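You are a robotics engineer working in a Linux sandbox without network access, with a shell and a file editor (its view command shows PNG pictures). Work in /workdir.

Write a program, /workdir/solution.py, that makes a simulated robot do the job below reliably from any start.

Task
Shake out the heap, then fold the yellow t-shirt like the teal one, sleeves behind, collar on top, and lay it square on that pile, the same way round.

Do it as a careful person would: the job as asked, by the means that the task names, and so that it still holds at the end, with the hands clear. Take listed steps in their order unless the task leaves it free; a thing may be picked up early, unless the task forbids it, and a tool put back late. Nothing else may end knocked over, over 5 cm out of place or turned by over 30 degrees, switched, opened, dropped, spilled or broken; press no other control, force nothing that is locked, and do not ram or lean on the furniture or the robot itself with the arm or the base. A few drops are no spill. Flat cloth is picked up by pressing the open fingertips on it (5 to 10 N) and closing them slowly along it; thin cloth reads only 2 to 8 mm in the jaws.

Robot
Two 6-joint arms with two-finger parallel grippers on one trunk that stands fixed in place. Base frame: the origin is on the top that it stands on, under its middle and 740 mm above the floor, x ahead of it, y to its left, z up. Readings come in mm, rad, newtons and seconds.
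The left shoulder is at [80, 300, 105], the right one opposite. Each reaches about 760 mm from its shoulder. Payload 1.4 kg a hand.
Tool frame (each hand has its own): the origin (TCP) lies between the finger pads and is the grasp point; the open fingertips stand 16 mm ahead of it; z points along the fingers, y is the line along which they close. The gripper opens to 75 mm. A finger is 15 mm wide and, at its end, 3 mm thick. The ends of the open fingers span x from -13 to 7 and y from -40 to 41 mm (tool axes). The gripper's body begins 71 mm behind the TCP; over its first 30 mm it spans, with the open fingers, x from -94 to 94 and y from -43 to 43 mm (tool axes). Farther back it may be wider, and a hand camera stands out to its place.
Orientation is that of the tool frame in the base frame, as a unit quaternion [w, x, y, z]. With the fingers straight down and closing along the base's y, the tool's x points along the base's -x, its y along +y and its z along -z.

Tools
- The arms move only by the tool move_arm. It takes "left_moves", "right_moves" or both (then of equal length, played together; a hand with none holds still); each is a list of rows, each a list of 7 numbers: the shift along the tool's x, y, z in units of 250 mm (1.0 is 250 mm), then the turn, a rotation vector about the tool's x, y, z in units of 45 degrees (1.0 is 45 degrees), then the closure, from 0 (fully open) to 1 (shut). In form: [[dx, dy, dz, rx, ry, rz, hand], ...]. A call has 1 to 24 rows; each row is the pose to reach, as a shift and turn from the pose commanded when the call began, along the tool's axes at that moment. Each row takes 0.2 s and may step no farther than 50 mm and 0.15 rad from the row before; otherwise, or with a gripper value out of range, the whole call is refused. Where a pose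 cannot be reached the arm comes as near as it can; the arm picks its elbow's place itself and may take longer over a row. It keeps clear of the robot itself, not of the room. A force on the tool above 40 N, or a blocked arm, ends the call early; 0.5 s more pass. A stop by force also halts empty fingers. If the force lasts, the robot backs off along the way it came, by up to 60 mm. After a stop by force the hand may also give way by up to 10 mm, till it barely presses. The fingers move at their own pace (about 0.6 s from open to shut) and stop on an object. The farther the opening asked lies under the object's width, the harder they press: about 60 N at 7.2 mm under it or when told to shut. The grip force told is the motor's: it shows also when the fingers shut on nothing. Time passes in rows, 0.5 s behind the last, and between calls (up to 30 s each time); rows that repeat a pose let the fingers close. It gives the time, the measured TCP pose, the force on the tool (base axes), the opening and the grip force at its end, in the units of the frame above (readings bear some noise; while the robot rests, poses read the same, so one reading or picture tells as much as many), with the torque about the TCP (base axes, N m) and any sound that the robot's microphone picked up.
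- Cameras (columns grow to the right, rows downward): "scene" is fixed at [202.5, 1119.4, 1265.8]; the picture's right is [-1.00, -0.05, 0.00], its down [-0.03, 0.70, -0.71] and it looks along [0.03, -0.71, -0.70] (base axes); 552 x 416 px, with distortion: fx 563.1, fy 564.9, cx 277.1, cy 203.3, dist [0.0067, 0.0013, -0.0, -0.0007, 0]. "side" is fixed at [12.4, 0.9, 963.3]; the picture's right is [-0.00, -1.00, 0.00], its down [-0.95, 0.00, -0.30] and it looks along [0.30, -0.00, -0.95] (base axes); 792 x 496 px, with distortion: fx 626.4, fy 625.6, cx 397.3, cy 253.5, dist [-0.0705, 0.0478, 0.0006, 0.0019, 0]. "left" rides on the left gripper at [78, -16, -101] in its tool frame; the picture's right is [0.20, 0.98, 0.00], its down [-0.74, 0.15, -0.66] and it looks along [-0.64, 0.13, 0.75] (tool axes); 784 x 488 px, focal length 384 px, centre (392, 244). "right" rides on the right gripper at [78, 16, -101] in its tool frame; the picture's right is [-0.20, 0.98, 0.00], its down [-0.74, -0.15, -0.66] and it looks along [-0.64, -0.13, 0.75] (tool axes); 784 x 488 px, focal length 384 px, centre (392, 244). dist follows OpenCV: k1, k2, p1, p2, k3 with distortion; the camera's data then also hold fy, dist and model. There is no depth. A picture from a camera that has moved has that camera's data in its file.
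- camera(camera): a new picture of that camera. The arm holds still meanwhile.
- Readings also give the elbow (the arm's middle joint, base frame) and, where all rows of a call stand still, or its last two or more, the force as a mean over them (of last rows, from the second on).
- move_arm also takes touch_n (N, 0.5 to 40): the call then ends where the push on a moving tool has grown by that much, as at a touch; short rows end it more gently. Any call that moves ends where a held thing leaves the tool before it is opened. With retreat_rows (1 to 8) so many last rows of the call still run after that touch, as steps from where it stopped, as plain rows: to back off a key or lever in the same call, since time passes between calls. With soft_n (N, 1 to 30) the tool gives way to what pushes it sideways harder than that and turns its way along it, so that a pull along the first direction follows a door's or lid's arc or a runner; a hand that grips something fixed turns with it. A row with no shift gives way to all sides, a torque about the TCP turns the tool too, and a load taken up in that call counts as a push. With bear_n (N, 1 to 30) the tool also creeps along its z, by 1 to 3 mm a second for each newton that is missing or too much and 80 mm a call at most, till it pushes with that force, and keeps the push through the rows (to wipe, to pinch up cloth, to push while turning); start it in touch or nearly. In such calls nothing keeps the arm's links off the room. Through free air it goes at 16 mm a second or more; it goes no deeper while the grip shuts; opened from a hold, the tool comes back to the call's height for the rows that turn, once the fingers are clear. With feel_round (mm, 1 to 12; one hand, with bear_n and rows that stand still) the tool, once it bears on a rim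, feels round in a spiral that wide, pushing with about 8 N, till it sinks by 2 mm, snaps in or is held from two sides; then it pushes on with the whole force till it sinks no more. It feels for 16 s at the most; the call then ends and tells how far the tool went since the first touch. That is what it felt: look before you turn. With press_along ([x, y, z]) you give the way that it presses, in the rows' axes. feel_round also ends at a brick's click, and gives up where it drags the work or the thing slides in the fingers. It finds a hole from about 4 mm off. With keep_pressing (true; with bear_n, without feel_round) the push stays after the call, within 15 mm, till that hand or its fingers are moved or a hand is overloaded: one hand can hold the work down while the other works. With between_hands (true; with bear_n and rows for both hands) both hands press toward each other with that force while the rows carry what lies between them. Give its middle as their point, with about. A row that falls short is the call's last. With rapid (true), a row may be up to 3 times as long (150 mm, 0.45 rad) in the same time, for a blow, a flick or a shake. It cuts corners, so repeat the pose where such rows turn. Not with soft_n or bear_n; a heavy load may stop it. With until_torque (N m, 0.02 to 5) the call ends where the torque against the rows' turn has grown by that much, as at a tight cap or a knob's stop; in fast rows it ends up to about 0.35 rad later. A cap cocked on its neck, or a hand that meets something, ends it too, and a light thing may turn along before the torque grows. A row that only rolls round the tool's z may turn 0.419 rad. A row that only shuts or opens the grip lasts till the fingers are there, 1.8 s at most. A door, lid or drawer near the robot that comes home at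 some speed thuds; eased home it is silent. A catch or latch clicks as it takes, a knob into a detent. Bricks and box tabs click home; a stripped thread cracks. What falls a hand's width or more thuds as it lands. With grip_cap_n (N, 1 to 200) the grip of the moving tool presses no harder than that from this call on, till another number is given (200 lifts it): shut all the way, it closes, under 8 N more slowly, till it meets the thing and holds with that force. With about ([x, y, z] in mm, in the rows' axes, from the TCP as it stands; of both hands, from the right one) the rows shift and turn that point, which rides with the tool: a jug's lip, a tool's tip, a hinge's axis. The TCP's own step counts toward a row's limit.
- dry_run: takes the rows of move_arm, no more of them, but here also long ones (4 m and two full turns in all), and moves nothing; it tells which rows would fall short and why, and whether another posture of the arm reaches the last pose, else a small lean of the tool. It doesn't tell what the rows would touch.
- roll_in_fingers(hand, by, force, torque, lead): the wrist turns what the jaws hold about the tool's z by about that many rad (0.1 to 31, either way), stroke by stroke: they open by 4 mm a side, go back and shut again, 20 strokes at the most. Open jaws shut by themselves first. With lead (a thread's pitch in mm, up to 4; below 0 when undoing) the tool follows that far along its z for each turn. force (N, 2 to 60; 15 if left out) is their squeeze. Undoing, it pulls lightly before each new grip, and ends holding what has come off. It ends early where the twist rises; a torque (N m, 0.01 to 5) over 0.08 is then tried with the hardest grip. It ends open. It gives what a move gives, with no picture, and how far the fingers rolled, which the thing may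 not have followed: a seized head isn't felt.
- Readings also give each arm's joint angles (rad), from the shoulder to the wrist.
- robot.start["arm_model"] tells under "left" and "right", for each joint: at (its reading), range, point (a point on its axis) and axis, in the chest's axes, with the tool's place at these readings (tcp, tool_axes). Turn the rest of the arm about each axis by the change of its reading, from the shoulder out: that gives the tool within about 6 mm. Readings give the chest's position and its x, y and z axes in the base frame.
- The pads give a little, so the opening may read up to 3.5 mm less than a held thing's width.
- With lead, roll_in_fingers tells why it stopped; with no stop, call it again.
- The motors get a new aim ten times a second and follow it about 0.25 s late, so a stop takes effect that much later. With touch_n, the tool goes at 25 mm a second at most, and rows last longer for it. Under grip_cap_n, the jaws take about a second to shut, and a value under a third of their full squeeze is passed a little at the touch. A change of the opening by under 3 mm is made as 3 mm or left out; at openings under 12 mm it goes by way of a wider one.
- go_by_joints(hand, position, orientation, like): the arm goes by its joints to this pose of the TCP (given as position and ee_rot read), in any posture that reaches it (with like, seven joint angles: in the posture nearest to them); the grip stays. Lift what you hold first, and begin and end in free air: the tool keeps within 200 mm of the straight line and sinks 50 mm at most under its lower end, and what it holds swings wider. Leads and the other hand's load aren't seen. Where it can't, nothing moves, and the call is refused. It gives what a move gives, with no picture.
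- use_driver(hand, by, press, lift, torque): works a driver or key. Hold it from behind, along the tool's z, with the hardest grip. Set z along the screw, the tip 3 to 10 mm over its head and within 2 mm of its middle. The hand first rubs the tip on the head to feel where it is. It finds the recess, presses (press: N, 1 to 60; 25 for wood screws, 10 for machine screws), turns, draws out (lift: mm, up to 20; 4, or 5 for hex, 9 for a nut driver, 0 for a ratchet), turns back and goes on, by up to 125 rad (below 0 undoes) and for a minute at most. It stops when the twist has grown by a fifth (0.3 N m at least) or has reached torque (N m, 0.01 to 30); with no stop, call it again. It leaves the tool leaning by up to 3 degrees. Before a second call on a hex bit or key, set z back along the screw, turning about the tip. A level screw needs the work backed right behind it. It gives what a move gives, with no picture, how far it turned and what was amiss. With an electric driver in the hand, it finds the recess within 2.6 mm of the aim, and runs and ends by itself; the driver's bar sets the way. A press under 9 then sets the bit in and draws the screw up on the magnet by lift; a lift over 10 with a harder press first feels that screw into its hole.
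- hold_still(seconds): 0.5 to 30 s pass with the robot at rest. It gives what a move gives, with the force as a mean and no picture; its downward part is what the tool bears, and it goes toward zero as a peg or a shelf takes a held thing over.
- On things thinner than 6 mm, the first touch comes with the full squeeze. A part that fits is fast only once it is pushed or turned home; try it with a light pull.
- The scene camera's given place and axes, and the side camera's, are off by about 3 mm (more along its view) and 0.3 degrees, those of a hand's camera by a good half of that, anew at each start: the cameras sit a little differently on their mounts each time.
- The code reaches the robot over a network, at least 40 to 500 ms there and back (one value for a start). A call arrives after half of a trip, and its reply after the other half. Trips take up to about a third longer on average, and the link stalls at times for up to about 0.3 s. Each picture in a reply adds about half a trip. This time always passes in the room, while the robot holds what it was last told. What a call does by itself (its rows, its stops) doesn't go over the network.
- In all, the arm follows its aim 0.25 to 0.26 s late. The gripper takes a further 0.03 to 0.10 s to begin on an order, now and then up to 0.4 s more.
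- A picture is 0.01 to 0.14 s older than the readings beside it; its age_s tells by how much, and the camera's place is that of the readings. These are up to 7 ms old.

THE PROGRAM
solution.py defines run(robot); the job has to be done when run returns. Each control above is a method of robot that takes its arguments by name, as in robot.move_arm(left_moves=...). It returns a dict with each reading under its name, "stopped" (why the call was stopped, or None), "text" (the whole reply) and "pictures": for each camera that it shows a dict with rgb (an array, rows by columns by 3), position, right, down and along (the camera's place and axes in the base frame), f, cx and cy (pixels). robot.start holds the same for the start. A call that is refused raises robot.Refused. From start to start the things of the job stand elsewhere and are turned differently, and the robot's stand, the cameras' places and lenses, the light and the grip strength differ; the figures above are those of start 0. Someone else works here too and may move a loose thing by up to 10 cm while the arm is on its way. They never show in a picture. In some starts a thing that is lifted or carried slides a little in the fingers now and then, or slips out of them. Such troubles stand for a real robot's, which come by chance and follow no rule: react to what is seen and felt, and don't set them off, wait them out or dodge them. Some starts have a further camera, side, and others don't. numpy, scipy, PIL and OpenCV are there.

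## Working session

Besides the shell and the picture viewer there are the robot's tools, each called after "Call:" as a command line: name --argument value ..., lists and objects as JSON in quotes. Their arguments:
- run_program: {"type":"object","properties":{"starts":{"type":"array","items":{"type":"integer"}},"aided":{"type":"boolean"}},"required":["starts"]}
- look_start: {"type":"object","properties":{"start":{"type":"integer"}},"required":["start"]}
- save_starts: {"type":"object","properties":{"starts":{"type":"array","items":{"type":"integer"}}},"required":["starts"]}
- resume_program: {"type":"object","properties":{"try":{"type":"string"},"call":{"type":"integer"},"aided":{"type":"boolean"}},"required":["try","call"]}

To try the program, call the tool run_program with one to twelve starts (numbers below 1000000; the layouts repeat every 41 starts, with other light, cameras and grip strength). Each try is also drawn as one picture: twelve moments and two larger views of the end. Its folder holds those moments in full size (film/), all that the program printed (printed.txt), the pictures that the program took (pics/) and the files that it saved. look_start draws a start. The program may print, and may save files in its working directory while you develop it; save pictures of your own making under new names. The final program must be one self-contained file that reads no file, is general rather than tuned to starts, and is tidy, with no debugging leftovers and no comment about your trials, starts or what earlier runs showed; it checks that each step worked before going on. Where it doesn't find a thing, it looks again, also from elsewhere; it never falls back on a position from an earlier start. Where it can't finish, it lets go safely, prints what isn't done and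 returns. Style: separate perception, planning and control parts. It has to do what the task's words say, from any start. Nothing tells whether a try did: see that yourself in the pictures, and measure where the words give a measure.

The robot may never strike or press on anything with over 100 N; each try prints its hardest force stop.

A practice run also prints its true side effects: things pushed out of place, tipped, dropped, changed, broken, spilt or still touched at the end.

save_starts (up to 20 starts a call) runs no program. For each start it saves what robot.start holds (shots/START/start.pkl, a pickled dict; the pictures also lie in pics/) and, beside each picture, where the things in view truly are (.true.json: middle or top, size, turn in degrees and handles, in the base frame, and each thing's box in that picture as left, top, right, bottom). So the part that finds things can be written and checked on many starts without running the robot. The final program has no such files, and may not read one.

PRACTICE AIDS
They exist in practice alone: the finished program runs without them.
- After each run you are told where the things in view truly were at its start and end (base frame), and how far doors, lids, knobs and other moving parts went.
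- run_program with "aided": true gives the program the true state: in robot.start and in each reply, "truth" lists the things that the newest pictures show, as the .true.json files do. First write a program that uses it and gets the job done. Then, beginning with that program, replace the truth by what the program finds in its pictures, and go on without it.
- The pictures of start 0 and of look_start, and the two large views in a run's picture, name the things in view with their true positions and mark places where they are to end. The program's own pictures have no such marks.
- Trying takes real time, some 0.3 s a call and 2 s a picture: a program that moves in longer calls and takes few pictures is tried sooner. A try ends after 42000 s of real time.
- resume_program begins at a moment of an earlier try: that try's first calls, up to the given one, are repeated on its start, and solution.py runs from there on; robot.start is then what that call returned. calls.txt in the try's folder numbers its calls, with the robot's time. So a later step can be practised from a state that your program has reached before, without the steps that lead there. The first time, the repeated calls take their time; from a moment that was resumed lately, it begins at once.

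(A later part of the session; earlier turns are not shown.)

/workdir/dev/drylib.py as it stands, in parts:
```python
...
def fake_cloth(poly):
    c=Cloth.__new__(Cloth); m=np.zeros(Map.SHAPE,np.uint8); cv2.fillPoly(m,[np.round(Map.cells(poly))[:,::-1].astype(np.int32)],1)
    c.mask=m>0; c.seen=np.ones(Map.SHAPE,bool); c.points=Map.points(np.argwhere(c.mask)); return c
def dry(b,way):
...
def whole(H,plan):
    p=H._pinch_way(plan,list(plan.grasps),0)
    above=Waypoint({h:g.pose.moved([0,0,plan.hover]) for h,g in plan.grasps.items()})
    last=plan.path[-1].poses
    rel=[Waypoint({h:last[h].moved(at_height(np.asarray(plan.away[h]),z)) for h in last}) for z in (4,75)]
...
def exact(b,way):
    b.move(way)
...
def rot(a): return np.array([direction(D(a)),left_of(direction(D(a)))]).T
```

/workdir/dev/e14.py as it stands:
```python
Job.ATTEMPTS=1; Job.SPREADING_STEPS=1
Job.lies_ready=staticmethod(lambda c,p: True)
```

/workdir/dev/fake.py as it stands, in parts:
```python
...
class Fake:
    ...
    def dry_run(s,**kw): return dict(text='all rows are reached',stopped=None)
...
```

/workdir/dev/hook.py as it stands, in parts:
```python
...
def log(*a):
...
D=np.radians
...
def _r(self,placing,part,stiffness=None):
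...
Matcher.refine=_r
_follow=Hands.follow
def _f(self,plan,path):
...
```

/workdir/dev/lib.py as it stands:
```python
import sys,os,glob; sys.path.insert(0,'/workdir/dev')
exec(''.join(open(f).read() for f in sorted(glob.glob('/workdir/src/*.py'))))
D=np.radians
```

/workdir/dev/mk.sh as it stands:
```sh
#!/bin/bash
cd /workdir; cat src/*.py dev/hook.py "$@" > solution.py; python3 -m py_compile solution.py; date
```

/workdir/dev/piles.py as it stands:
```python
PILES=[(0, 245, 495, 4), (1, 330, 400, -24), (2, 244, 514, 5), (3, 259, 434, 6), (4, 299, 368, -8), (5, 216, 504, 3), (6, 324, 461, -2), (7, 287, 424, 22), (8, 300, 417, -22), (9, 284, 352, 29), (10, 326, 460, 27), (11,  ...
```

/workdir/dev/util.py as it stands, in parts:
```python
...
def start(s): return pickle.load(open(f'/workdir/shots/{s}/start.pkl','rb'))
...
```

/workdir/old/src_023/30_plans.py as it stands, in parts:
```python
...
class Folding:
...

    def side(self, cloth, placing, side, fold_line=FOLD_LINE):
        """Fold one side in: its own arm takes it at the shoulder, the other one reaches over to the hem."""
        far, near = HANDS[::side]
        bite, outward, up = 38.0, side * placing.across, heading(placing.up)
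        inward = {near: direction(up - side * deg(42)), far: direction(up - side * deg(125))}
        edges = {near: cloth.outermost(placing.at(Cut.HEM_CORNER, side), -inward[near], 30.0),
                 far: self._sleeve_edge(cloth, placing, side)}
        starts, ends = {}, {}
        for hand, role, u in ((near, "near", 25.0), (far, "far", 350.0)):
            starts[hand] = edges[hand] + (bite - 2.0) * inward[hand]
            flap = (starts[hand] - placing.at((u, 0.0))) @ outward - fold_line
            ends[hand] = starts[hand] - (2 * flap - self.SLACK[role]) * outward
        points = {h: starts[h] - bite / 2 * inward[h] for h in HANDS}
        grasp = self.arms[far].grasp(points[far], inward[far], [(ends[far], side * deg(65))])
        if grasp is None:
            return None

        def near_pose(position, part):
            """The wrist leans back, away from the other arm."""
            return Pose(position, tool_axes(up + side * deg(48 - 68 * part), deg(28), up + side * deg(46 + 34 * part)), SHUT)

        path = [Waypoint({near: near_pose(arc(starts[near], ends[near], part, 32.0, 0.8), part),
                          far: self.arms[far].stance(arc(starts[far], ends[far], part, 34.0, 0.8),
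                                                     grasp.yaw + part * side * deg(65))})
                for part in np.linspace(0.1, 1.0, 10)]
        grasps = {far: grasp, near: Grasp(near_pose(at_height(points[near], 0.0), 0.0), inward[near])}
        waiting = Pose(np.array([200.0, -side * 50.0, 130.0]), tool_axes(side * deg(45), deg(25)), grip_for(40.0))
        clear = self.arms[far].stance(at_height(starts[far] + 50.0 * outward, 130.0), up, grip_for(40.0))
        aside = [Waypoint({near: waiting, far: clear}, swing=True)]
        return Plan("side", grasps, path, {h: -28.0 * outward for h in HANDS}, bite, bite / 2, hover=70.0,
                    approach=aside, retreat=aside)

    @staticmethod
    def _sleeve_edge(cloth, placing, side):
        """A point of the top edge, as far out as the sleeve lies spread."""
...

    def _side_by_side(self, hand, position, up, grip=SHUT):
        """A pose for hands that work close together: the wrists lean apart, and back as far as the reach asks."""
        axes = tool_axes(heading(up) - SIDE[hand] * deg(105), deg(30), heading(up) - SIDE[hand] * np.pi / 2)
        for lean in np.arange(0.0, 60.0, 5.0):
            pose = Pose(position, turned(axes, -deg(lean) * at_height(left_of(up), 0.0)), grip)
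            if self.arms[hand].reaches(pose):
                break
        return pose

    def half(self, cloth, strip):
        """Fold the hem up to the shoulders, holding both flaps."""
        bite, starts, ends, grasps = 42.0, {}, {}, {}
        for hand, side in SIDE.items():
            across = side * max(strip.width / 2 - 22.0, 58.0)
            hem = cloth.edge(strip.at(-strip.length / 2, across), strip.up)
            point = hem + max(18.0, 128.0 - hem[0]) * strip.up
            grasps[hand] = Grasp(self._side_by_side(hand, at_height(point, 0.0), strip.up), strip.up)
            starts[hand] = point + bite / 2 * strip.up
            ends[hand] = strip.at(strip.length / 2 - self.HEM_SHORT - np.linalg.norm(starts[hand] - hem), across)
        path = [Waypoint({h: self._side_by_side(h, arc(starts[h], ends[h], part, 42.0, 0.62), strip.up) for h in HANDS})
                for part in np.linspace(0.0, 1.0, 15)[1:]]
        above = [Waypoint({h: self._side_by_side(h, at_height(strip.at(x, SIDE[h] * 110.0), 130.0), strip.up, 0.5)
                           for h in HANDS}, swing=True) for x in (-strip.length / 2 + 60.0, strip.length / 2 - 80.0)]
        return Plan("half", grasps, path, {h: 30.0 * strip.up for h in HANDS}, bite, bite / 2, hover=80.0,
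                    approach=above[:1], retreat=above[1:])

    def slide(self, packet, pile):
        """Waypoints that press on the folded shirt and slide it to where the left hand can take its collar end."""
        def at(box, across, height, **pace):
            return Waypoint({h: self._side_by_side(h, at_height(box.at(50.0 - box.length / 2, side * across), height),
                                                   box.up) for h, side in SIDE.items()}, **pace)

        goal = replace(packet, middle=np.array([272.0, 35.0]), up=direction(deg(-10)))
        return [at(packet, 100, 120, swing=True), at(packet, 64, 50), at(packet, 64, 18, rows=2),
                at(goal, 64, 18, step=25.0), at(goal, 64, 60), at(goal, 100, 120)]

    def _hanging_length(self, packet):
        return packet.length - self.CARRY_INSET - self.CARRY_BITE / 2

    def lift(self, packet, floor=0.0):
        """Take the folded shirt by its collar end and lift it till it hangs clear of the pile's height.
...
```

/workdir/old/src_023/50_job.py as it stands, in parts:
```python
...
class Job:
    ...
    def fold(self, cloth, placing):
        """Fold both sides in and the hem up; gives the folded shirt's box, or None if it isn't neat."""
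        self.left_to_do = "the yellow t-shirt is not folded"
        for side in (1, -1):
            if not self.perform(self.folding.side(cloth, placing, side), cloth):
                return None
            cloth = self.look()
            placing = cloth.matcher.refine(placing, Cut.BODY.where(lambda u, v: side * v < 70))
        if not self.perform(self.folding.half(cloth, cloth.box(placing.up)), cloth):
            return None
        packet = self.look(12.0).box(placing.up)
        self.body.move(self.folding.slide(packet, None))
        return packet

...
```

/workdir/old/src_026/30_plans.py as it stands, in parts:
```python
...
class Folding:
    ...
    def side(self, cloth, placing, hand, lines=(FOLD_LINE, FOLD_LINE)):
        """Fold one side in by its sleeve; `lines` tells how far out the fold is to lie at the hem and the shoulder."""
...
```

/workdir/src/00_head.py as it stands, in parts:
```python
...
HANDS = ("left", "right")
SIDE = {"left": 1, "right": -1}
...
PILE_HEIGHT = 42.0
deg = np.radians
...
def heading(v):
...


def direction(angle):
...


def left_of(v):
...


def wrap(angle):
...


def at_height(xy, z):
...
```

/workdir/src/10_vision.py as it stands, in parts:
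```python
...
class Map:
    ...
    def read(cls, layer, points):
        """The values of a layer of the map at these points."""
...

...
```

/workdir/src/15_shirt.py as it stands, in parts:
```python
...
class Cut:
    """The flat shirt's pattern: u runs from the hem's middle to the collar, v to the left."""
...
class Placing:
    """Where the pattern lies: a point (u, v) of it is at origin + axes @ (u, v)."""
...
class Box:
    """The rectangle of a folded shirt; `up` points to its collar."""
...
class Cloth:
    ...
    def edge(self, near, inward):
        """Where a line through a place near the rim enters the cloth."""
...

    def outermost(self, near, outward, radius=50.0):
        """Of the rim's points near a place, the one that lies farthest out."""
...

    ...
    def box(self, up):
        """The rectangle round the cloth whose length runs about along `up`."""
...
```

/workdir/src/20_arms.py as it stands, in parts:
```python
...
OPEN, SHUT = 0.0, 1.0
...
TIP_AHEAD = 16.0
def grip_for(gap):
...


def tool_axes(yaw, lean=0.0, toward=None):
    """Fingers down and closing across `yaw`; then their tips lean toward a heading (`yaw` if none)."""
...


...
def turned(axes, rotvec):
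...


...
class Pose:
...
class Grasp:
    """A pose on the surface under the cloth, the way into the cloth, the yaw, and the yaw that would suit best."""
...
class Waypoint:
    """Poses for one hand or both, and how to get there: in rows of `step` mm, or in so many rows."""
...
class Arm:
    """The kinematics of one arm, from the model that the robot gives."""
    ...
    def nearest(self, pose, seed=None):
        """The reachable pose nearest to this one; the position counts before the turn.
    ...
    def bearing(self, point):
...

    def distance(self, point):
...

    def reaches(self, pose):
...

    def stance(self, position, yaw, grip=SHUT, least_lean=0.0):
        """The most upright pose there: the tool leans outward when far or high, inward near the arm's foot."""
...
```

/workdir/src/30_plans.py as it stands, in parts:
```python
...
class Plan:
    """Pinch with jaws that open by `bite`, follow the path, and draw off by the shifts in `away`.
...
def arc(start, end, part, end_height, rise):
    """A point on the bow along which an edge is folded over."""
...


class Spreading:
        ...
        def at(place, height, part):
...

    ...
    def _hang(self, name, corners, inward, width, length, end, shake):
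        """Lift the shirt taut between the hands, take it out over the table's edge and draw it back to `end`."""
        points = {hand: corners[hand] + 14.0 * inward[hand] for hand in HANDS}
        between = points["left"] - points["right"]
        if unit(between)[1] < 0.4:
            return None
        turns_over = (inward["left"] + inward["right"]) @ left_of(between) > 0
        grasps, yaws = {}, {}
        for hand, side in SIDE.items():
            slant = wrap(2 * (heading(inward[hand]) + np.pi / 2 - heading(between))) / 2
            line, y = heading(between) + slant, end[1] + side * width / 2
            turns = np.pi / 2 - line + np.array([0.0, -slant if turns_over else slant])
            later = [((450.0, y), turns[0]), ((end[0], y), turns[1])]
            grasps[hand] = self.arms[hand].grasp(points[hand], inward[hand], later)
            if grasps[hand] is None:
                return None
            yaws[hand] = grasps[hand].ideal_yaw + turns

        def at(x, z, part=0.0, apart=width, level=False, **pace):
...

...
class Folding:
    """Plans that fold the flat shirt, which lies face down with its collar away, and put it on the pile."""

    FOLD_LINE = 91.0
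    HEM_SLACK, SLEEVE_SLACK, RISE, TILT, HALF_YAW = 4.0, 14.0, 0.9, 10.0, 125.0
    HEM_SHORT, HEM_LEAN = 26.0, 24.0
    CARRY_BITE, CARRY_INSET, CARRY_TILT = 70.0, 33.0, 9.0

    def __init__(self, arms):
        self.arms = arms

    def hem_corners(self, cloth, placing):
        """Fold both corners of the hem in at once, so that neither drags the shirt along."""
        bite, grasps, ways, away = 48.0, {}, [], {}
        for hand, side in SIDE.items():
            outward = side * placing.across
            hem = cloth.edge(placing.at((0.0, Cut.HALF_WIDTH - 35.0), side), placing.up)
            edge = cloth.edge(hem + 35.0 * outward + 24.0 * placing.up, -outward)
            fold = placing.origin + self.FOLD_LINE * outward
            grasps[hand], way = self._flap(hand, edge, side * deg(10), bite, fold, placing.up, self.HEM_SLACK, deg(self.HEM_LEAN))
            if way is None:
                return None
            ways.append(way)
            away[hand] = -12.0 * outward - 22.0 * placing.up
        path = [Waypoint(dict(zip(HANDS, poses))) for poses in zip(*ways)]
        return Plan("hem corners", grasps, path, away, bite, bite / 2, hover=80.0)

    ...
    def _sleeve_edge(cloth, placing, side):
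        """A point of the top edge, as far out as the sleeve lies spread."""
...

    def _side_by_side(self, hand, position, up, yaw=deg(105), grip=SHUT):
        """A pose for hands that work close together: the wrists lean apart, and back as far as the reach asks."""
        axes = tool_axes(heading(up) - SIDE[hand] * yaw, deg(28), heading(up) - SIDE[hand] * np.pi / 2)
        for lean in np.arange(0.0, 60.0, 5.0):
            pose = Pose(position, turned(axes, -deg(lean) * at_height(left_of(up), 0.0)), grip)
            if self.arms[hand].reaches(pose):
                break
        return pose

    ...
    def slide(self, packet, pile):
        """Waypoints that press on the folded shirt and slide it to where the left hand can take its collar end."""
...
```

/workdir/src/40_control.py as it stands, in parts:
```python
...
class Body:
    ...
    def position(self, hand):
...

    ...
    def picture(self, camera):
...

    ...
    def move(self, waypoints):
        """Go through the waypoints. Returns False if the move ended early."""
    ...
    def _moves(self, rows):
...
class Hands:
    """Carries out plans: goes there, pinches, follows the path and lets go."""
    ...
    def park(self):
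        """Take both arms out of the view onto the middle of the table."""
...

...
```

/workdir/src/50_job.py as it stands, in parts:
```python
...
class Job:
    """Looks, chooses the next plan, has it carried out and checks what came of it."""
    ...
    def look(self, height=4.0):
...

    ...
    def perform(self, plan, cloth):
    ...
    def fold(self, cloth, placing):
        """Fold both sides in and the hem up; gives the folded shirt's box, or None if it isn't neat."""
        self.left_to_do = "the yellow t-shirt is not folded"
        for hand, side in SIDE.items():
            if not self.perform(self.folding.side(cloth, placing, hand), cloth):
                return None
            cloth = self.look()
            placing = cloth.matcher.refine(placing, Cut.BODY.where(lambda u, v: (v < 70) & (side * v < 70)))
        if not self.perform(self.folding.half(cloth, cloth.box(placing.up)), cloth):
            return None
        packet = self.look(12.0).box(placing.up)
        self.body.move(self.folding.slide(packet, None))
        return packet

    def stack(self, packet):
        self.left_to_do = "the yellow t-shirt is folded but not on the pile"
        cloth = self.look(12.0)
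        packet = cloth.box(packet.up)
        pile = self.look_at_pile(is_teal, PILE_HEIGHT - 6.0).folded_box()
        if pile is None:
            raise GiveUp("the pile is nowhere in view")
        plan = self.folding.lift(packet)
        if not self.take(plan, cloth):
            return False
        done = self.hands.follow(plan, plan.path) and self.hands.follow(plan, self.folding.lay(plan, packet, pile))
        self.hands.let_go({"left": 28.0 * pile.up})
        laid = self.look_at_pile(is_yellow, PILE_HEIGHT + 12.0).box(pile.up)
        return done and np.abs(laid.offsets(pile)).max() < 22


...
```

View /workdir/tmp/a.png

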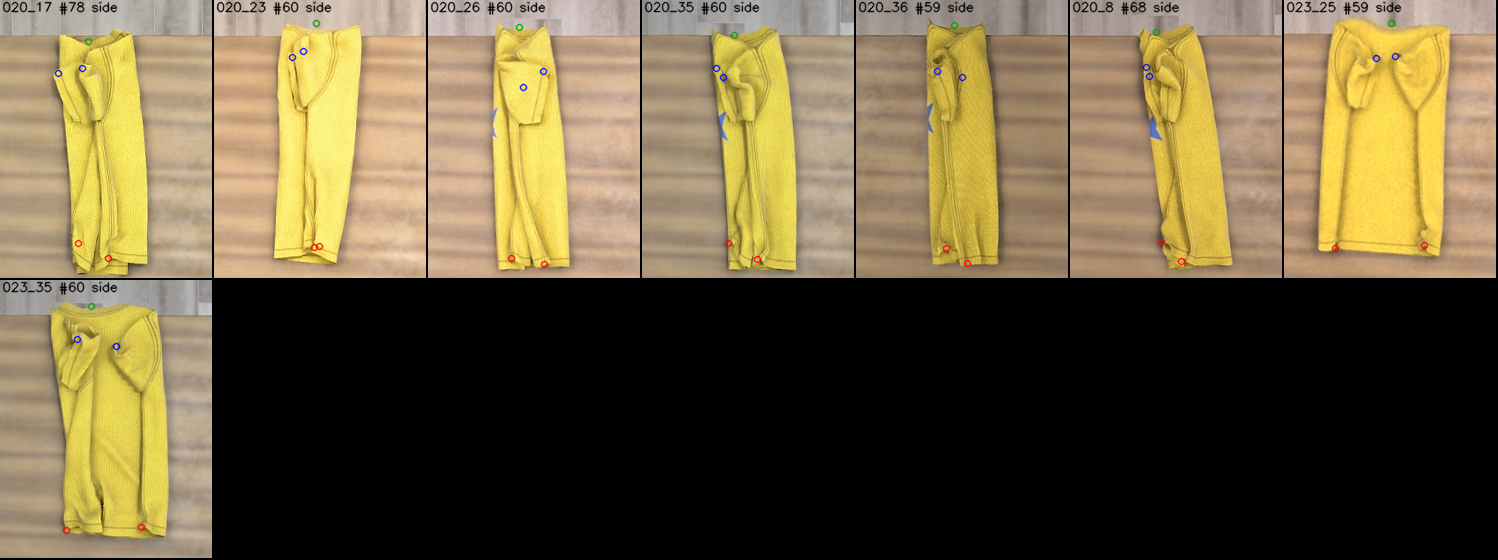

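```bash
cd /workdir; grep -n "def side" -A34 old/src_020/30_plans.py; for r in runs/020_* runs/023_*; do echo "$(basename $r): $(sed -n '/PLAN side/,$p' $r/log.txt | grep -E 'PLAN side|reach|pinch' | head -6 | sed -e 's/^#.*out of reach, approached as far as the arm can://' -e 's/PLAN side/S/' -e "s/[{}']//g" -e 's/\.0//g' -e 's/the arm would meet//' | tr '\n' ' ' | cut -c1-330)"; done
```

```text
122:    def side(self, cloth, placing, side):
123-        """Fold one side in: its own arm takes it at the shoulder, the other one reaches over to the hem."""
124-        far, near = HANDS[::side]
125-        outward, up = side * placing.across, heading(placing.up)
126-        diagonal = unit(outward - placing.up)
127-        starts = {near: cloth.outermost(placing.at(Cut.HEM_CORNER, side), diagonal, 30.0) - 15.0 * diagonal,
128-                  far: self._shoulder_point(cloth, placing, side)}
129-        middles = {near: placing.at((10.0, 0.0)), far: placing.at((380.0, 0.0))}
130-        offsets = {near: Cut.HALF_WIDTH - 14.0, far: (starts[far] - middles[far]) @ outward}
131-        ends = {h: starts[h] + outward * (2 * self.FOLD_LINE - offsets[h] - (starts[h] - middles[h]) @ outward)
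132-                for h in HANDS}
133-        grasp = self.arms[far].grasp(starts[far], up - side * deg(35), [(ends[far], side * deg(65))])
134-        if grasp is None:
135-            return None
136-
137-        def near_pose(position, part):
138-            yaw = up + side * deg(45 - 60 * part)
139-            return Pose(position, tool_axes(yaw, deg(25), up + side * deg(60 + 20 * part)), SHUT)
140-
141-        path = [Waypoint({near: near_pose(arc(starts[near], ends[near], part, 30.0, 0.9), part),
142-                          far: self.arms[far].stance(arc(starts[far], ends[far], part, 36.0, 0.85),
143-                                                     grasp.yaw + part * side * deg(65))})
144-                for part in np.linspace(0.1, 1.0, 10)]
145-        grasps = {far: grasp, near: Grasp(near_pose(at_height(starts[near], 0.0), 0.0), 0.0, 0.0)}
146-        waiting = Pose(np.array([200.0, -side * 50.0, 130.0]), tool_axes(side * deg(45), deg(25)), grip_for(40.0))
147-        clear = self.arms[far].stance(at_height(starts[far] + 30.0 * outward, 130.0), up, grip_for(40.0))
148-        aside = [Waypoint({near: waiting, far: clear}, swing=True)]
149-        return Plan("side", grasps, path, {h: -30.0 * outward for h in HANDS}, 40.0, 80.0, aside, aside)
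150-
151-    @staticmethod
152-    def _shoulder_point(cloth, placing, side):
153-        """A point at the top edge, as far out as the sleeve lies spread."""
154-        shoulder, cuff = placing.at(Cut.SHOULDER, side), placing.at(Cut.CUFF_TOP, side)
155-        along = unit(cuff - shoulder)
156-        inward = side * left_of(along)
020_start1: S True left: ([492, 169], -37, 0), right: ([136, 144], 43, 25) pinch False [3, 0] 
020_start13: S True left: ([488, 168], -36, 0), right: ([141, 139], 44, 25) pinch True [2.4, 3.4] S True right: ([468, -166], 32, 0), left: ([120, -107], -48, 25)  row 2 (row 2:  the robots body; short by 9 mm and 0 rad) pinch False [38.4, 40.8] 
020_start15: S True left: ([501, 184], -35, 10), right: ([157, 150], 45, 25) pinch True [2.4, 2.7] S True right: ([494, -147], 34, 10), left: ([139, -113], -46, 25) pinch False [2.7, 0.8] 
020_start17: S True left: ([488, 185], -33, 0), right: ([146, 134], 47, 25) pinch True [2, 3.2] S True right: ([473, -137], 37, 0), left: ([140, -123], -43, 25) pinch True [2.6, 2.3] pinch True [5.2, 3.5] pinch True [2.6] 
020_start2: 
020_start23: S True left: ([502, 171], -37, 10), right: ([150, 149], 43, 25) pinch True [2.6, 2.9] S True right: ([481, -166], 30, 0), left: ([134, -107], -50, 25) pinch True [2.8, 1.6]  row 4 (row 4:  the robots body; short by 7 mm and 0 rad) pinch False [42.7, 41] 
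020_start24: S True left: ([497, 187], -34, 0), right: ([147, 153], 46, 25) pinch True [3.1, 3.1] S True right: ([481, -148], 34, 0), left: ([131, -119], -46, 25) pinch False [2.6, 0] 
020_start25: S True left: ([512, 164], -39, 10), right: ([154, 150], 41, 25) pinch False [2.2, 0] 
020_start26: S True left: ([481, 190], -33, 0), right: ([128, 140], 47, 25) pinch True [2.5, 2.7] S True right: ([484, -133], 38, 10), left: ([136, -122], -42, 25) pinch True [2.1, 1.7] pinch True [1.9, 2.9] pinch True [2.9] 
020_start35: S True left: ([495, 181], -34, 0), right: ([142, 146], 46, 25) pinch True [3.6, 3.4] S True right: ([480, -148], 38, 0), left: ([133, -140], -42, 25) pinch True [3, 2.5]  row 1 (row 1:  the robots body; short by 4 mm and 0 rad) pinch False [40.9, 40.6] 
020_start36: S True left: ([489, 188], -34, 0), right: ([141, 132], 46, 25) pinch True [2.2, 2.9] S True right: ([482, -146], 35, 0), left: ([135, -118], -45, 25) pinch True [2.2, 1.6]  row 4 (row 4:  the robots body; short by 7 mm and 0 rad) pinch False [42.7, 41.8] 
020_start8: S True left: ([479, 183], -32, 0), right: ([147, 127], 48, 25) pinch True [2.7, 4.4] S True right: ([484, -145], 39, 0), left: ([133, -142], -41, 25) pinch True [2.7, 2]  row 4 (row 4:  the robots body; short by 9 mm and 0 rad) pinch False [42.2, 40.5] 
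023_start1: S True left: ([484, 183], -37, 0), right: ([142, 137], 46, 28) pinch True [3.3, 3] S True right: ([462, -185], 32, 0), left: ([133, -124], -51, 28)  row 5 (row 5:  the robots body; short by 3 mm and 0 rad) pinch False [37.7, 37.7] 
023_start13: S True left: ([475, 197], -33, 0), right: ([142, 130], 50, 28)  row 6 (row 6:  the robots body; short by 3 mm and 0 rad) pinch False [37.7, 37.7] 
023_start15: S True left: ([508, 161], -41, 10), right: ([173, 152], 42, 28) pinch True [2.4, 3.2] S True right: ([474, -202], 27, 0), left: ([138, -120], -56, 28)  row 6 (row 6:  the robots body; short by 3 mm and 0 rad) pinch False [38.3, 37] 
023_start17: S True left: ([504, 167], -39, 10), right: ([164, 145], 44, 28) pinch True [2.6, 2.6] S True right: ([477, -199], 29, 0), left: ([139, -120], -54, 28)  row 6 (row 6:  the robots body; short by 4 mm and 0 rad) pinch False [37.4, 37.4] 
023_start2: S True left: ([473, 189], -37, 0), right: ([140, 137], 46, 28)  row 5 (row 5:  the robots body; short by 3 mm and 0 rad) pinch False [3.2, 38.2] 
023_start23: S True left: ([501, 187], -37, 10), right: ([161, 149], 46, 28) pinch True [2.3, 2.8] S True right: ([474, -188], 32, 0), left: ([141, -124], -51, 28)  row 6 (row 6:  the robots body; short by 4 mm and 0 rad) pinch False [37.5, 36.6] 
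023_start24: 
023_start25: S True left: ([507, 185], -39, 10), right: ([167, 149], 44, 28) pinch True [2.5, 1.8] S True right: ([473, -193], 30, 0), left: ([147, -113], -53, 28) pinch True [3.2, 1.8] pinch True [4.7, 1.4] pinch True [1.8] 
023_start26: S True left: ([460, 217], -30, 0), right: ([132, 128], 53, 28)  row 6 (row 6:  the robots body; short by 4 mm and 0 rad) pinch False [38.6, 37.2] 
023_start35: S True left: ([498, 195], -36, 0), right: ([159, 154], 47, 28) pinch True [2.3, 2.8] S True right: ([482, -176], 36, 0), left: ([145, -138], -47, 28) pinch True [2.9, 1.8] pinch True [3.7, 4.3] pinch True [1.8] 
023_start36: S True left: ([484, 183], -35, 0), right: ([146, 131], 48, 28) pinch True [2.2, 3.2] S True right: ([474, -190], 33, 0), left: ([140, -129], -50, 28)  row 6 (row 6:  the robots body; short by 3 mm and 0 rad) pinch False [38.2, 37.1] 
023_start8: 
```

```bash
cd /workdir; cp src/30_plans.py old/30_plans_029.py; python3 - <<'EOF'
p='src/30_plans.py'; s=open(p).read()
a=s.index('    def hem_corners(self'); b=s.index('    @staticmethod\n    def _sleeve_edge')
s=s[:a]+'''    def side(self, cloth, placing, side, fold_line=FOLD_LINE):
        """Fold one side in: its own arm takes it by the sleeve, the other one reaches over to the hem's corner."""
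        far, near = HANDS[::side]
        bite, outward, up = 46.0, side * placing.across, heading(placing.up)
        inward = {near: direction(up + side * deg(self.NEAR_YAW - 90)), far: direction(up - side * deg(125))}
        corner = cloth.outermost(placing.at(Cut.HEM_CORNER, side), outward - placing.up, 30.0)
        edges = {near: corner - 6.0 * outward, far: self._sleeve_edge(cloth, placing, side)}
        starts, ends = {}, {}
        for hand, role, u in ((near, "near", 25.0), (far, "far", 350.0)):
            starts[hand] = edges[hand] + (bite - 10.0) * inward[hand]
            flap = (starts[hand] - placing.at((u, 0.0))) @ outward - fold_line
            ends[hand] = starts[hand] - (2 * flap - self.SLACK[role]) * outward
        points = {h: starts[h] - bite / 2 * inward[h] for h in HANDS}
        grasp = self.arms[far].grasp(points[far], inward[far], [(ends[far], side * deg(65))], deg(self.TILT))
        if grasp is None:
            return None

        def near_pose(position, part):
            """The wrist leans back, away from the other arm."""
            yaw, toward = deg(np.dot((1 - part, part), ((self.NEAR_YAW, self.NEAR_YAW), (self.END_YAW, 80.0))))
            return Pose(position, tool_axes(up + side * yaw, deg(28), up + side * toward), SHUT)

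        path = [Waypoint({near: near_pose(arc(starts[near], ends[near], part, 32.0, 0.8), part),
                          far: self.arms[far].stance(arc(starts[far], ends[far], part, 34.0, 0.8),
                                                     grasp.yaw + part * side * deg(65))})
                for part in np.linspace(0.1, 1.0, 10)]
        grasps = {far: grasp, near: Grasp(near_pose(at_height(points[near], 0.0), 0.0), inward[near])}
        waiting = Pose(np.array([200.0, -side * 50.0, 130.0]), tool_axes(side * deg(45), deg(25)), grip_for(40.0))
        clear = self.arms[far].stance(at_height(starts[far] + 50.0 * outward, 130.0), up, grip_for(40.0))
        aside = [Waypoint({near: waiting, far: clear}, swing=True)]
        return Plan("side", grasps, path, {h: -28.0 * outward for h in HANDS}, bite, bite / 2, hover=70.0,
                    approach=aside, retreat=aside)

'''+s[b:]
a=s.index('    HEM_SLACK, SLEEVE'); b=s.index('    CARRY_BITE')
s=s[:a]+'''    SLACK = {"near": 16.0, "far": 26.0}
    TILT, NEAR_YAW, END_YAW, HALF_YAW = 8.0, 60.0, -20.0, 125.0
    HEM_SHORT = 26.0
'''+s[b:]
open(p,'w').write(s)
EOF
cat > dev/e16.py <<'EOF'
def _do(job):
    b,H,F=job.body,job.hands,job.folding
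    H.park()
    first=True
    for yaw,end in ((56,-20),(64,-20),(72,-20),(64,-35)):
      F.NEAR_YAW,F.END_YAW=yaw,end
      for x in (105,120,135,150):
        out=[]
        for y,a in ((0,0),(-25,0),(25,0),(-15,7),(-15,-7)):
          R=rot(a); P=Placing(np.array([x,y+160.])-R@[0,160.],R); c=fake_cloth(P.at(Cut.WHOLE.points))
          plan=F.side(c,P,1)
          if plan is None: out.append('None'); continue
          if first: exact(b,plan.approach); first=False
          out.append(dry(b,whole(H,plan)))
        log('RES',yaw,end,x,*out)
Job.do=_do
EOF
dev/mk.sh dev/drylib.py dev/e16.py; python3 dev/fake.py 25 023 43 | grep -E "Err|Trace|line|Not" | cut -c1-200
```

```text
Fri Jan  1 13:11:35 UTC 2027
```

Call:
resume_program --try "023_start25" --call 42

```text
start 25: the program ran to its end; ended at 134 s after 86 calls; force stops 0; side effects: none; picture: runs/030_start25/film.png
truly, at the start (base frame, mm): yellow t-shirt middle [333.0, -221.0, 32.0], its own corners (two of the hem, then the upper outer ends) [[254.0, -225.0, 1.0], [326.0, -216.0, 1.0], [382.0, -319.0, 1.0], [278.0, -144.0, 1.0]], the middle of its top edge [417.0, -243.0, 5.0], 20% lying open; folded teal t-shirt middle [260.0, 313.0, 31.0], turned 97.0 degrees; folded red t-shirt middle [260.0, 306.0, 10.0], turned 94.0 degrees
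truly, at the end (base frame, mm): yellow t-shirt middle [368.0, 1.0, 3.0], its own corners (two of the hem, then the upper outer ends) [[135.0, -136.0, 17.0], [157.0, 157.0, 13.0], [505.0, 171.0, 20.0], [484.0, -186.0, 17.0]], the middle of its top edge [549.0, -7.0, -26.0], 93% lying open; folded teal t-shirt middle [266.0, 324.0, 31.0], turned 92.0 degrees; folded red t-shirt middle [261.0, 313.0, 10.0], turned 92.0 degrees
The yellow t-shirt lies folded on the pile.
```

```bash
cd /workdir; grep -E "RES|Err|Trace|line|Not" runs/030_start25/log.txt | cut -c1-200
```

```text
RES 56 -20 105 r2B6*l11 r2,3,4,5B53*l11 ok*l11 r2B4*l11 r2,3,4,5B45*l1
RES 56 -20 120 ok*l11 r2B4*l1 ok*l11 ok*l10 r2,3B6*l11
RES 56 -20 135 ok*l11 ok*l11 ok*l1 ok*l11 ok*l11
RES 56 -20 150 ok*l11 ok*l10 ok*l10 ok*l11 ok*l11
RES 64 -20 105 ok*l11 r2B39*l11 r2B15*l11 ok*l11 r2B43*l1
RES 64 -20 120 ok*l11 ok*l1 ok*l11 ok*l10 ok*l11
RES 64 -20 135 ok*l11 ok*l11 ok*l1 ok*l11 ok*l11
RES 64 -20 150 ok*l11 ok*l10 ok*l10 ok*l11 ok*l11
RES 72 -20 105 ok*l11 ok*l11 r2B23*l11 ok*l11 ok*l1
RES 72 -20 120 ok*l11 ok*l1 ok*l11 ok*l10 ok*l11
RES 72 -20 135 ok*l11 ok*l11 ok*l1 ok*l11 ok*l11
RES 72 -20 150 ok*l11 ok*l10 ok*l10 ok*l11 ok*l11
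RES 64 -35 105 ok*l11 r2B39*l11 r2B15*l11 ok*l11 r2B43*l1
RES 64 -35 120 ok*l11 ok*l1 ok*l11 ok*l10 ok*l11
RES 64 -35 135 ok*l11 ok*l11 ok*l1 ok*l11 ok*l11
RES 64 -35 150 ok*l11 ok*l10 ok*l10 ok*l11 ok*l11
```

```bash
cd /workdir; sed -i 's/TILT, NEAR_YAW, END_YAW, HALF_YAW = 8.0, 60.0, -20.0, 125.0/TILT, NEAR_YAW, END_YAW, HALF_YAW = 8.0, 64.0, -35.0, 125.0/' src/30_plans.py; dev/mk.sh; cat > tmp/t4.py <<'EOF'
import sys,pickle; sys.path.insert(0,'/workdir/dev')
exec(open('/workdir/dev/lib.py').read()) if 0 else None
import glob
exec(''.join(open(f).read() for f in sorted(glob.glob('/workdir/src/*.py'))))
exec(open('/workdir/dev/piles.py').read())
st=pickle.load(open('/workdir/shots/25/start.pkl','rb'))
print(np.round(np.degrees(st['arm_model']['left']['range'])).tolist())
arm=Arm(st['arm_model']['left'],np.array(st['chest position']))
for P in ((355,0),(355,30)):
  for side_lean in (-35,-20,0,20,35):
    out=[]
    for tilt in (0,12,25):
        best=None
        for yaw in range(40,100,2):
            ax=turned(tool_axes(deg(yaw),deg(side_lean)),deg(tilt)*-at_height(direction(deg(yaw)),0))
            if arm.reaches(Pose(np.array([*P,16.]),ax)): best=yaw
        out.append(best)
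    print(P,side_lean,out, np.round(ax[:,2],2))
print([k for k in globals() if k.upper()==k and 'PILE' in k])
print(sorted(tuple(int(round(x)) for x in p) for p in PILES))
EOF
python3 tmp/t4.py
```

```text
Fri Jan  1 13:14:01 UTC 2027
[[-148.0, 173.0], [-88.0, 118.0], [0.0, 0.0], [2.0, 175.0], [-88.0, 88.0], [2.0, 178.0], [-118.0, 118.0]]
(355, 0) -35 [82, 82, 84] [ 0.42 -0.52 -0.74]
(355, 0) -20 [80, 80, 80] [ 0.44 -0.28 -0.85]
(355, 0) 0 [74, 74, 72] [ 0.42  0.06 -0.91]
(355, 0) 20 [66, 64, 62] [ 0.35  0.39 -0.85]
(355, 0) 35 [58, 56, 54] [ 0.26  0.62 -0.74]
(355, 30) -35 [86, 86, 88] [ 0.42 -0.52 -0.74]
(355, 30) -20 [84, 84, 84] [ 0.44 -0.28 -0.85]
(355, 30) 0 [78, 76, 76] [ 0.42  0.06 -0.91]
(355, 30) 20 [70, 66, 66] [ 0.35  0.39 -0.85]
(355, 30) 35 [60, 58, 56] [ 0.26  0.62 -0.74]
['PILE_HEIGHT', 'PILES']
[(0, 245, 495, 4), (1, 330, 400, -24), (2, 244, 514, 5), (3, 259, 434, 6), (4, 299, 368, -8), (5, 216, 504, 3), (6, 324, 461, -2), (7, 287, 424, 22), (8, 300, 417, -22), (9, 284, 352, 29), (10, 326, 460, 27), (11, 283, 356, 18), (12, 285, 349, 19), (13, 322, 374, 31), (14, 189, 538, -14), (15, 267, 451, 12), (16, 340, 322, -20), (17, 213, 540, -20), (18, 220, 561, -11), (19, 216, 532, 22), (20, 245, 505, -20), (21, 287, 423, -19), (22, 337, 322, 27), (23, 244, 570, -20), (24, 284, 406, -25), (25, 260, 313, 7), (26, 335, 362, 11), (27, 333, 407, 26), (28, 349, 468, 15), (29, 224, 482, 13), (30, 324, 399, -17), (31, 351, 460, -1), (32, 277, 357, 6), (33, 205, 565, 3), (34, 230, 536, -17), (35, 215, 517, -13), (36, 297, 417, 22), (37, 203, 531, 14), (38, 344, 441, 19), (39, 287, 433, 10), (40, 229, 481, -8)]
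```

```bash
cd /workdir; python3 - <<'EOF'
p='src/30_plans.py'; s=open(p).read()
a=s.index('    def _side_by_side(self')
s=s[:a]+'''    def _side_by_side(self, hand, position, up, grip=SHUT):
        """A pose for hands that work close together: the wrists lean apart, and back as far as the reach asks."""
        axes = tool_axes(heading(up) - SIDE[hand] * deg(102), deg(28), heading(up) - SIDE[hand] * np.pi / 2)
        for lean in np.arange(0.0, 60.0, 5.0):
            pose = Pose(position, turned(axes, -deg(lean) * at_height(left_of(up), 0.0)), grip)
            if self.arms[hand].reaches(pose):
                break
        return pose

    def half(self, cloth, strip):
        """Fold the hem up to the shoulders, holding it taut by both ends."""
        bite, starts, ends, grasps = 46.0, {}, {}, {}
        for hand, side in SIDE.items():
            hem = cloth.edge(strip.at(-strip.length / 2, side * (strip.width / 2 - 22.0)), strip.up)
            rim = cloth.edge(hem + 22.0 * strip.up + side * 22.0 * strip.across, -side * strip.across)
            starts[hand] = rim + (bite - 34.0) * strip.up - side * self.HALF_INSET * strip.across
            pose = self._side_by_side(hand, at_height(starts[hand] - bite / 2 * strip.up, 0.0), strip.up)
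            grasps[hand] = Grasp(pose, strip.up)
        span = (starts["left"] - starts["right"]) @ strip.across + 10.0
        for hand, side in SIDE.items():
            ends[hand] = strip.at(Cut.LENGTH - strip.length / 2 - self.HEM_SHORT, side * span / 2)

        def at(hand, part):
            place = arc(starts[hand], ends[hand], part, 42.0, 0.7)
            place[:2] += strip.across * ((ends[hand] - place[:2]) @ strip.across) * min(4 * part, 1.0)
            return self._side_by_side(hand, place, strip.up)

        path = [Waypoint({h: at(h, part) for h in HANDS}) for part in np.linspace(0.0, 1.0, 15)[1:]]
        above = [Waypoint({h: self._side_by_side(h, at_height(strip.at(x, SIDE[h] * 120.0), 130.0), strip.up, 0.5)
                           for h in HANDS}, swing=True) for x in (-strip.length / 2 + 60.0, strip.length / 2 - 80.0)]
        return Plan("half", grasps, path, {h: 28.0 * strip.up for h in HANDS}, bite, bite / 2, hover=80.0,
                    approach=above[:1], retreat=above[1:])

    def lift(self, packet, floor=0.0):
        """Take the folded shirt by its closed end and lift it till it hangs clear of the pile's height."""
        arm, bite = self.arms["left"], self.CARRY_BITE
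        point, ideal = packet.at(-packet.length / 2 + self.CARRY_TAB - bite / 2), heading(packet.up) + np.pi / 2
        yaw = min(ideal, arm.bearing(point) + arm.WIDEST_ROLL + deg(4))
        pose = Pose(at_height(point, floor), tool_axes(yaw, deg(self.CARRY_TILT), yaw - np.pi / 2))
        start = point + bite / 2 * packet.up
        path = [Waypoint({"left": arm.stance(at_height(start + along * packet.up, height), yaw)}, step=30.0)
                for along, height in ((10.0, floor + 110.0), (30.0, floor + 200.0), (30.0, self.CARRY_HEIGHT))]
        grasp = Grasp(pose, direction(yaw - np.pi / 2), yaw, ideal)
        return Plan("lift", {"left": grasp}, path, {"left": (0.0, 0.0)}, bite, bite / 2, least_gap=3.0, hover=90.0)

    def lay(self, lift, pile):
        """Waypoints that set the hanging collar on the pile's collar end and lay the shirt down from there."""
        arm, length, grasp = self.arms["left"], Cut.FOLDED_LENGTH - self.CARRY_TAB, lift.grasps["left"]
        yaw = heading(-pile.up) + np.pi / 2 + (grasp.yaw - grasp.ideal_yaw) / 2
        collar, tip = pile.at(pile.length / 2), PILE_HEIGHT + TIP_AHEAD

        def at(along, height, **pace):
            return Waypoint({"left": arm.stance(at_height(collar - along * pile.up, height), yaw)}, **pace)

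        return [at(30, self.CARRY_HEIGHT, step=32.0, swing=True), at(-10, tip + length + 30, step=14.0),
                at(-10, tip + length + 30, rows=2), at(0, tip + length - 12, step=14.0),
                at(0.3 * length, tip + 0.82 * length, step=18.0), at(0.75 * length, tip + 0.45 * length, step=22.0),
                at(length, tip + 16, step=16.0)]
'''
s=s.replace("    HEM_SHORT = 26.0\n","    HEM_SHORT, HALF_INSET = 52.0, 7.0\n").replace(", HALF_YAW = 8.0, 64.0, -35.0, 125.0"," = 8.0, 64.0, -35.0")
s=s.replace("CARRY_BITE, CARRY_INSET, CARRY_TILT = 70.0, 33.0, 9.0","CARRY_BITE, CARRY_TAB, CARRY_TILT, CARRY_HEIGHT = 56.0, 40.0, 10.0, 310.0")
open(p,'w').write(s)
p='src/50_job.py'; s=open(p).read()
s=s.replace("for hand, side in SIDE.items():\n            if not self.perform(self.folding.side(cloth, placing, hand), cloth):","for side in (1, -1):\n            if not self.perform(self.folding.side(cloth, placing, side), cloth):")
s=s.replace("""        packet = self.look(12.0).box(placing.up)
        self.body.move(self.folding.slide(packet, None))
        return packet
""","""        return placing.up
""")
s=s.replace("def stack(self, packet):","def stack(self, up):").replace("packet = cloth.box(packet.up)","packet = cloth.box(up)")
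s=s.replace("self.folding.lay(plan, packet, pile)","self.folding.lay(plan, pile)").replace('{"left": 28.0 * pile.up}','{"left": -28.0 * pile.up}')
open(p,'w').write(s)
p='dev/hook.py'; s=open(p).read()
s=s[:s.index("_follow=Hands.follow")]+'''PICS=set()
_follow=Hands.follow
def _f(self,plan,path):
    if plan.name in PICS and path is plan.path:
        for h in plan.grasps: self.body.picture(h)
    ok=_follow(self,plan,path)
    if plan.name in PICS:
        self.body.picture('scene' if plan.name=='lift' else 'left')
    return ok
Hands.follow=_f
'''
open(p,'w').write(s)
EOF
cat > dev/e16.py <<'EOF'
def _do(job):
    b,H,F=job.body,job.hands,job.folding
    H.park(); first=True; out=[]
    for x,y,a in ((340,0,0),(325,-25,0),(360,25,0),(340,0,7),(340,0,-7)):
        pk=Box(np.array([x+110.,y]),direction(D(a)),220,189); plan=F.lift(pk)
        if first: exact(b,[whole(H,plan)[0]]); first=False
        out.append(dry(b,whole(H,plan)[:4]+plan.path)+f"/{np.degrees(plan.grasps['left'].yaw):.0f}")
    log('RES lift',*out); out=[]; first=True
    pk=Box(np.array([450.,0]),direction(0),220,189); plan=F.lift(pk)
    for n,x,y,a in PILES:
        pile=Box(np.array([x,y],float),-direction(D(a)),229,189); way=F.lay(plan,pile)
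        if first: exact(b,plan.path[-1:]+way[:1]); first=False
        r=dry(b,way); 
        if r!='ok': out.append(f"{n}({x},{y},{a}):{r}")
    log('RES lay',*out)
Job.do=_do
EOF
dev/mk.sh dev/drylib.py dev/piles.py dev/e16.py; python3 dev/fake.py 25 023 43 | grep -E "RES|Err|Trace|line|Not" | cut -c1-400
```

```text
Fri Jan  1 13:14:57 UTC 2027
RES lift ok/70 ok/66 ok/75 ok/69 ok/71
RES lay 9(284,352,29):ok*l1 11(283,356,18):ok*l4 12(285,349,19):ok*l4 13(322,374,31):ok*l2 25(260,313,7):ok*l4
```

Call:
resume_program --try "023_start25" --call 42

```text
start 25: the program ran to its end; ended at 130 s after 56 calls; force stops 0; side effects: none; picture: runs/031_start25/film.png
truly, at the start (base frame, mm): yellow t-shirt middle [333.0, -221.0, 32.0], its own corners (two of the hem, then the upper outer ends) [[254.0, -225.0, 1.0], [326.0, -216.0, 1.0], [382.0, -319.0, 1.0], [278.0, -144.0, 1.0]], the middle of its top edge [417.0, -243.0, 5.0], 20% lying open; folded teal t-shirt middle [260.0, 313.0, 31.0], turned 97.0 degrees; folded red t-shirt middle [260.0, 306.0, 10.0], turned 94.0 degrees
truly, at the end (base frame, mm): yellow t-shirt middle [368.0, 1.0, 3.0], its own corners (two of the hem, then the upper outer ends) [[135.0, -136.0, 17.0], [157.0, 157.0, 13.0], [505.0, 171.0, 20.0], [484.0, -186.0, 17.0]], the middle of its top edge [549.0, -7.0, -26.0], 93% lying open; folded teal t-shirt middle [266.0, 324.0, 31.0], turned 92.0 degrees; linen press plug middle [-172.0, 500.0, 220.0], turned -90.0 degrees; folded red t-shirt middle [261.0, 313.0, 10.0], turned 92.0 degrees; iron cord middle [-226.0, 550.0, 176.0]; linen press cord middle [-246.0, 408.0, 134.0]
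The yellow t-shirt lies folded on the pile.
```

```bash
cd /workdir; grep -E "RES|Err|Trace|line|Not" runs/031_start25/log.txt | cut -c1-900
```

```text
RES lift ok/70 ok/66 ok/75 ok/69 ok/71
RES lay 7(287,424,22):l2,3,4R21 9(284,352,29):l1,2,3,4,5R123*l1 11(283,356,18):l1,2,3,4,5R94*l4 12(285,349,19):l1,2,3,4,5R111*l4 13(322,374,31):l1,2,3,4R159*l2 22(337,322,27):l1,2,3,4,5R207 25(260,313,7):l1,2,3,4,5R158*l4 26(335,362,11):l1R128 27(333,407,26):l1R123 32(277,357,6):l1,2,3,4,5R57 36(297,417,22):l2,3,4R18
```

```bash
cd /workdir; cat > dev/e16.py <<'EOF'
def _do(job):
    b,H,F=job.body,job.hands,job.folding
    H.park()
    pk=Box(np.array([450.,0]),direction(0),220,189); plan=F.lift(pk)
    exact(b,[Waypoint({'left':b.arms['left'].stance([340,300,260],D(90))},swing=True)])
    arm=b.arms['left']
    for z in (270,230,190):
      for bearing,yaw in ((0,90),(0,108),(30,105)):
        out=[]
        for r in (200,170,140,110,85):
            ok=[]
            for lean in (-40,-30,-20,-10,0,15,30):
                p=Pose(at_height(arm.foot+r*direction(D(bearing)),z),tool_axes(D(yaw),D(lean),D(bearing)),SHUT)
                if not arm.reaches(p): continue
                t=b.robot._r.dry_run(**b._moves([{'left':p}]))['text']
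                ok.append(str(lean)+('x' if 'short' in t else ''))
                if 'short' in t: last=t
            out.append(f"r{r}:"+','.join(ok))
        log('RES',z,bearing,yaw,*out)
    for n,x,y,a in PILES:
        if n in (7,22,25,26):
            way=F.lay(plan,Box(np.array([x,y],float),-direction(D(a)),229,189))
            rows=[{'left':arm.nearest(w.poses['left'])[1]} for w in way]
            log('RES',n,[(round(arm.distance(r['left'].position)),round(np.degrees(np.arccos(-r['left'].axes[2,2])))) for r in rows],b.robot._r.dry_run(**b._moves(rows))['text'][:300].replace('\n',' '))
Job.do=_do
EOF
dev/mk.sh dev/drylib.py dev/piles.py dev/e16.py; python3 dev/fake.py 25 023 43 | grep -E "RES|Err|Trace|line|Not" | cut -c1-200
```

```text
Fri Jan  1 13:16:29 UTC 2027
RES 270 0 90 r200:30 r170: r140: r110: r85:
RES 270 0 108 r200:30 r170: r140: r110: r85:
RES 270 30 105 r200:30 r170: r140: r110: r85:
RES 230 0 90 r200:30 r170:30 r140: r110: r85:
RES 230 0 108 r200:30 r170:30 r140: r110: r85:
RES 230 30 105 r200:30 r170:30 r140:30 r110: r85:
RES 190 0 90 r200:15,30 r170:15,30 r140:30 r110: r85:
RES 190 0 108 r200:15,30 r170:15,30 r140:30 r110: r85:
RES 190 30 105 r200:15,30 r170:15,30 r140:30 r110: r85:
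RES 7 [(175, 41), (136, 74), (136, 74), (145, 33), (201, 15), (286, 0), (333, 0)] all rows are reached
RES 22 [(202, 40), (170, 38), (170, 38), (178, 25), (226, 15), (303, 0), (348, 0)] all rows are reached
RES 25 [(116, 66), (76, 67), (76, 67), (87, 61), (143, 27), (228, 0), (275, 0)] all rows are reached
RES 26 [(197, 40), (157, 38), (157, 38), (167, 27), (224, 15), (309, 0), (356, 0)] all rows are reached
```

```bash
cd /workdir; cp src/30_plans.py old/30_plans_031B.py; python3 - <<'EOF'
p='src/30_plans.py'; s=open(p).read()
a=s.index('    def lift(self')
s=s[:a]+'''    def fetch(self, packet):
        """Draw the folded shirt by its closed end to where the left hand can take its collar end."""
        arm, bite, tab = self.arms["left"], 46.0, 30.0
        start = packet.at(tab - packet.length / 2)
        grasp = arm.grasp(start - bite / 2 * packet.up, packet.up, tilt=deg(12))
        if grasp is None:
            return None
        end, up = self.FETCH_PLACE + tab * direction(self.FETCH_HEADING), direction(self.FETCH_HEADING)
        yaw = grasp.ideal_yaw + wrap(self.FETCH_HEADING - heading(packet.up))
        path = [Waypoint({"left": arm.stance(at_height(place, height), yaw)}, step=30.0)
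                for place, height in ((end + 80.0 * up, 32.0), (end, 26.0))]
        return Plan("fetch", {"left": grasp}, path, {"left": -30.0 * up}, bite, bite / 2, least_gap=2.0, hover=80.0)

    def lift(self, cloth, packet, floor=0.0):
        """Take the folded shirt by its collar end and lift it till it hangs clear of the pile's height."""
        arm, bite = self.arms["left"], self.CARRY_BITE
        neck = cloth.edge(packet.at(packet.length / 2 - 10.0), -packet.up)
        start, foot = neck - self.CARRY_TAB * packet.up, packet.at(-packet.length / 2)
        point, ideal = start + bite / 2 * packet.up, heading(packet.up) + np.pi / 2
        yaw, length = min(ideal, arm.bearing(point) + arm.WIDEST_ROLL + deg(3)), np.linalg.norm(start - foot)
        pose = Pose(at_height(point, floor), tool_axes(yaw, deg(self.CARRY_TILT), yaw + np.pi / 2))
        places = [at_height(foot + length * np.cos(angle) * packet.up, floor + TIP_AHEAD + 10.0 + length * np.sin(angle))
                  for angle in deg([20, 45, 65])] + [at_height(foot + 80.0 * packet.up, self.CARRY_HEIGHT)]
        path = [Waypoint({"left": arm.stance(place, yaw)}, step=30.0) for place in places]
        grasp = Grasp(pose, direction(yaw + np.pi / 2), yaw, ideal)
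        return Plan("lift", {"left": grasp}, path, {"left": (0.0, 0.0)}, bite, bite / 2, least_gap=2.0, hover=90.0)

    def lay(self, lift, packet, pile):
        """Waypoints that set the hanging fold on the pile's closed end and lay the shirt down, collar on top."""
        arm, grasp = self.arms["left"], lift.grasps["left"]
        length = np.linalg.norm(grasp.pose.position[:2] + lift.draw * grasp.inward - packet.at(-packet.length / 2))
        yaw = grasp.yaw + wrap(heading(-pile.up) - heading(packet.up))
        foot, tip = pile.at(-packet.length / 2), PILE_HEIGHT + TIP_AHEAD

        def at(along, height, **pace):
            return Waypoint({"left": arm.stance(at_height(foot + along * pile.up, height), yaw)}, **pace)

        return [at(0, self.CARRY_HEIGHT, step=32.0, swing=True), at(0, self.CARRY_HEIGHT, rows=3),
                at(4, tip + length + 12, step=16.0), at(0.25 * length, tip + 0.95 * length, step=18.0),
                at(0.72 * length, tip + 0.55 * length, step=22.0), at(length + 6.0, tip + 22, step=16.0)]
'''
s=s.replace("CARRY_BITE, CARRY_TAB, CARRY_TILT, CARRY_HEIGHT = 56.0, 40.0, 10.0, 310.0","CARRY_BITE, CARRY_TAB, CARRY_TILT, CARRY_HEIGHT = 66.0, 52.0, 9.0, 300.0\n    FETCH_PLACE, FETCH_HEADING = np.array([172.0, 62.0]), deg(-18)")
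s=s.replace("HEM_SHORT, HALF_INSET = 52.0, 7.0","HEM_SHORT, HALF_INSET = 56.0, 7.0")
open(p,'w').write(s)
p='src/50_job.py'; s=open(p).read()
s=s.replace("""        return placing.up
""","""        cloth = self.look(12.0)
        if not self.perform(self.folding.fetch(cloth.box(placing.up)), cloth):
            return None
        return direction(self.folding.FETCH_HEADING)
""")
s=s.replace("self.folding.lift(packet)","self.folding.lift(cloth, packet)")
s=s.replace("self.folding.lay(plan, pile)","self.folding.lay(plan, packet, pile)").replace('{"left": -28.0 * pile.up}','{"left": 45.0 * pile.up}')
open(p,'w').write(s)
EOF
echo "PICS.update(['half','lift'])" >> dev/e14.py
dev/mk.sh dev/e14.py; python3 dev/fake.py 25 023 43 | grep -E "PLAN|RES|Err|Trace|line|Not" | cut -c1-200
```

```text
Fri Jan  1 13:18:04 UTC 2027
Not done: the yellow t-shirt is folded but not on the pile (the attempts are used up).
PLAN side True {'left': ([510.0, 189.0], -38, 13), 'right': ([166.0, 149.0], 60, 28)}
PLAN side True {'right': ([470.0, -200.0], 31, 8), 'left': ([151.0, -124.0], -68, 28)}
PLAN half True {'left': ([184.0, 166.0], -107, 28), 'right': ([145.0, -136.0], 97, 28)}
PLAN fetch True {'left': ([151.0, 20.0], -95, 12)}
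PLAN lift True {'left': ([516.0, -10.0], 81, 9)}
```

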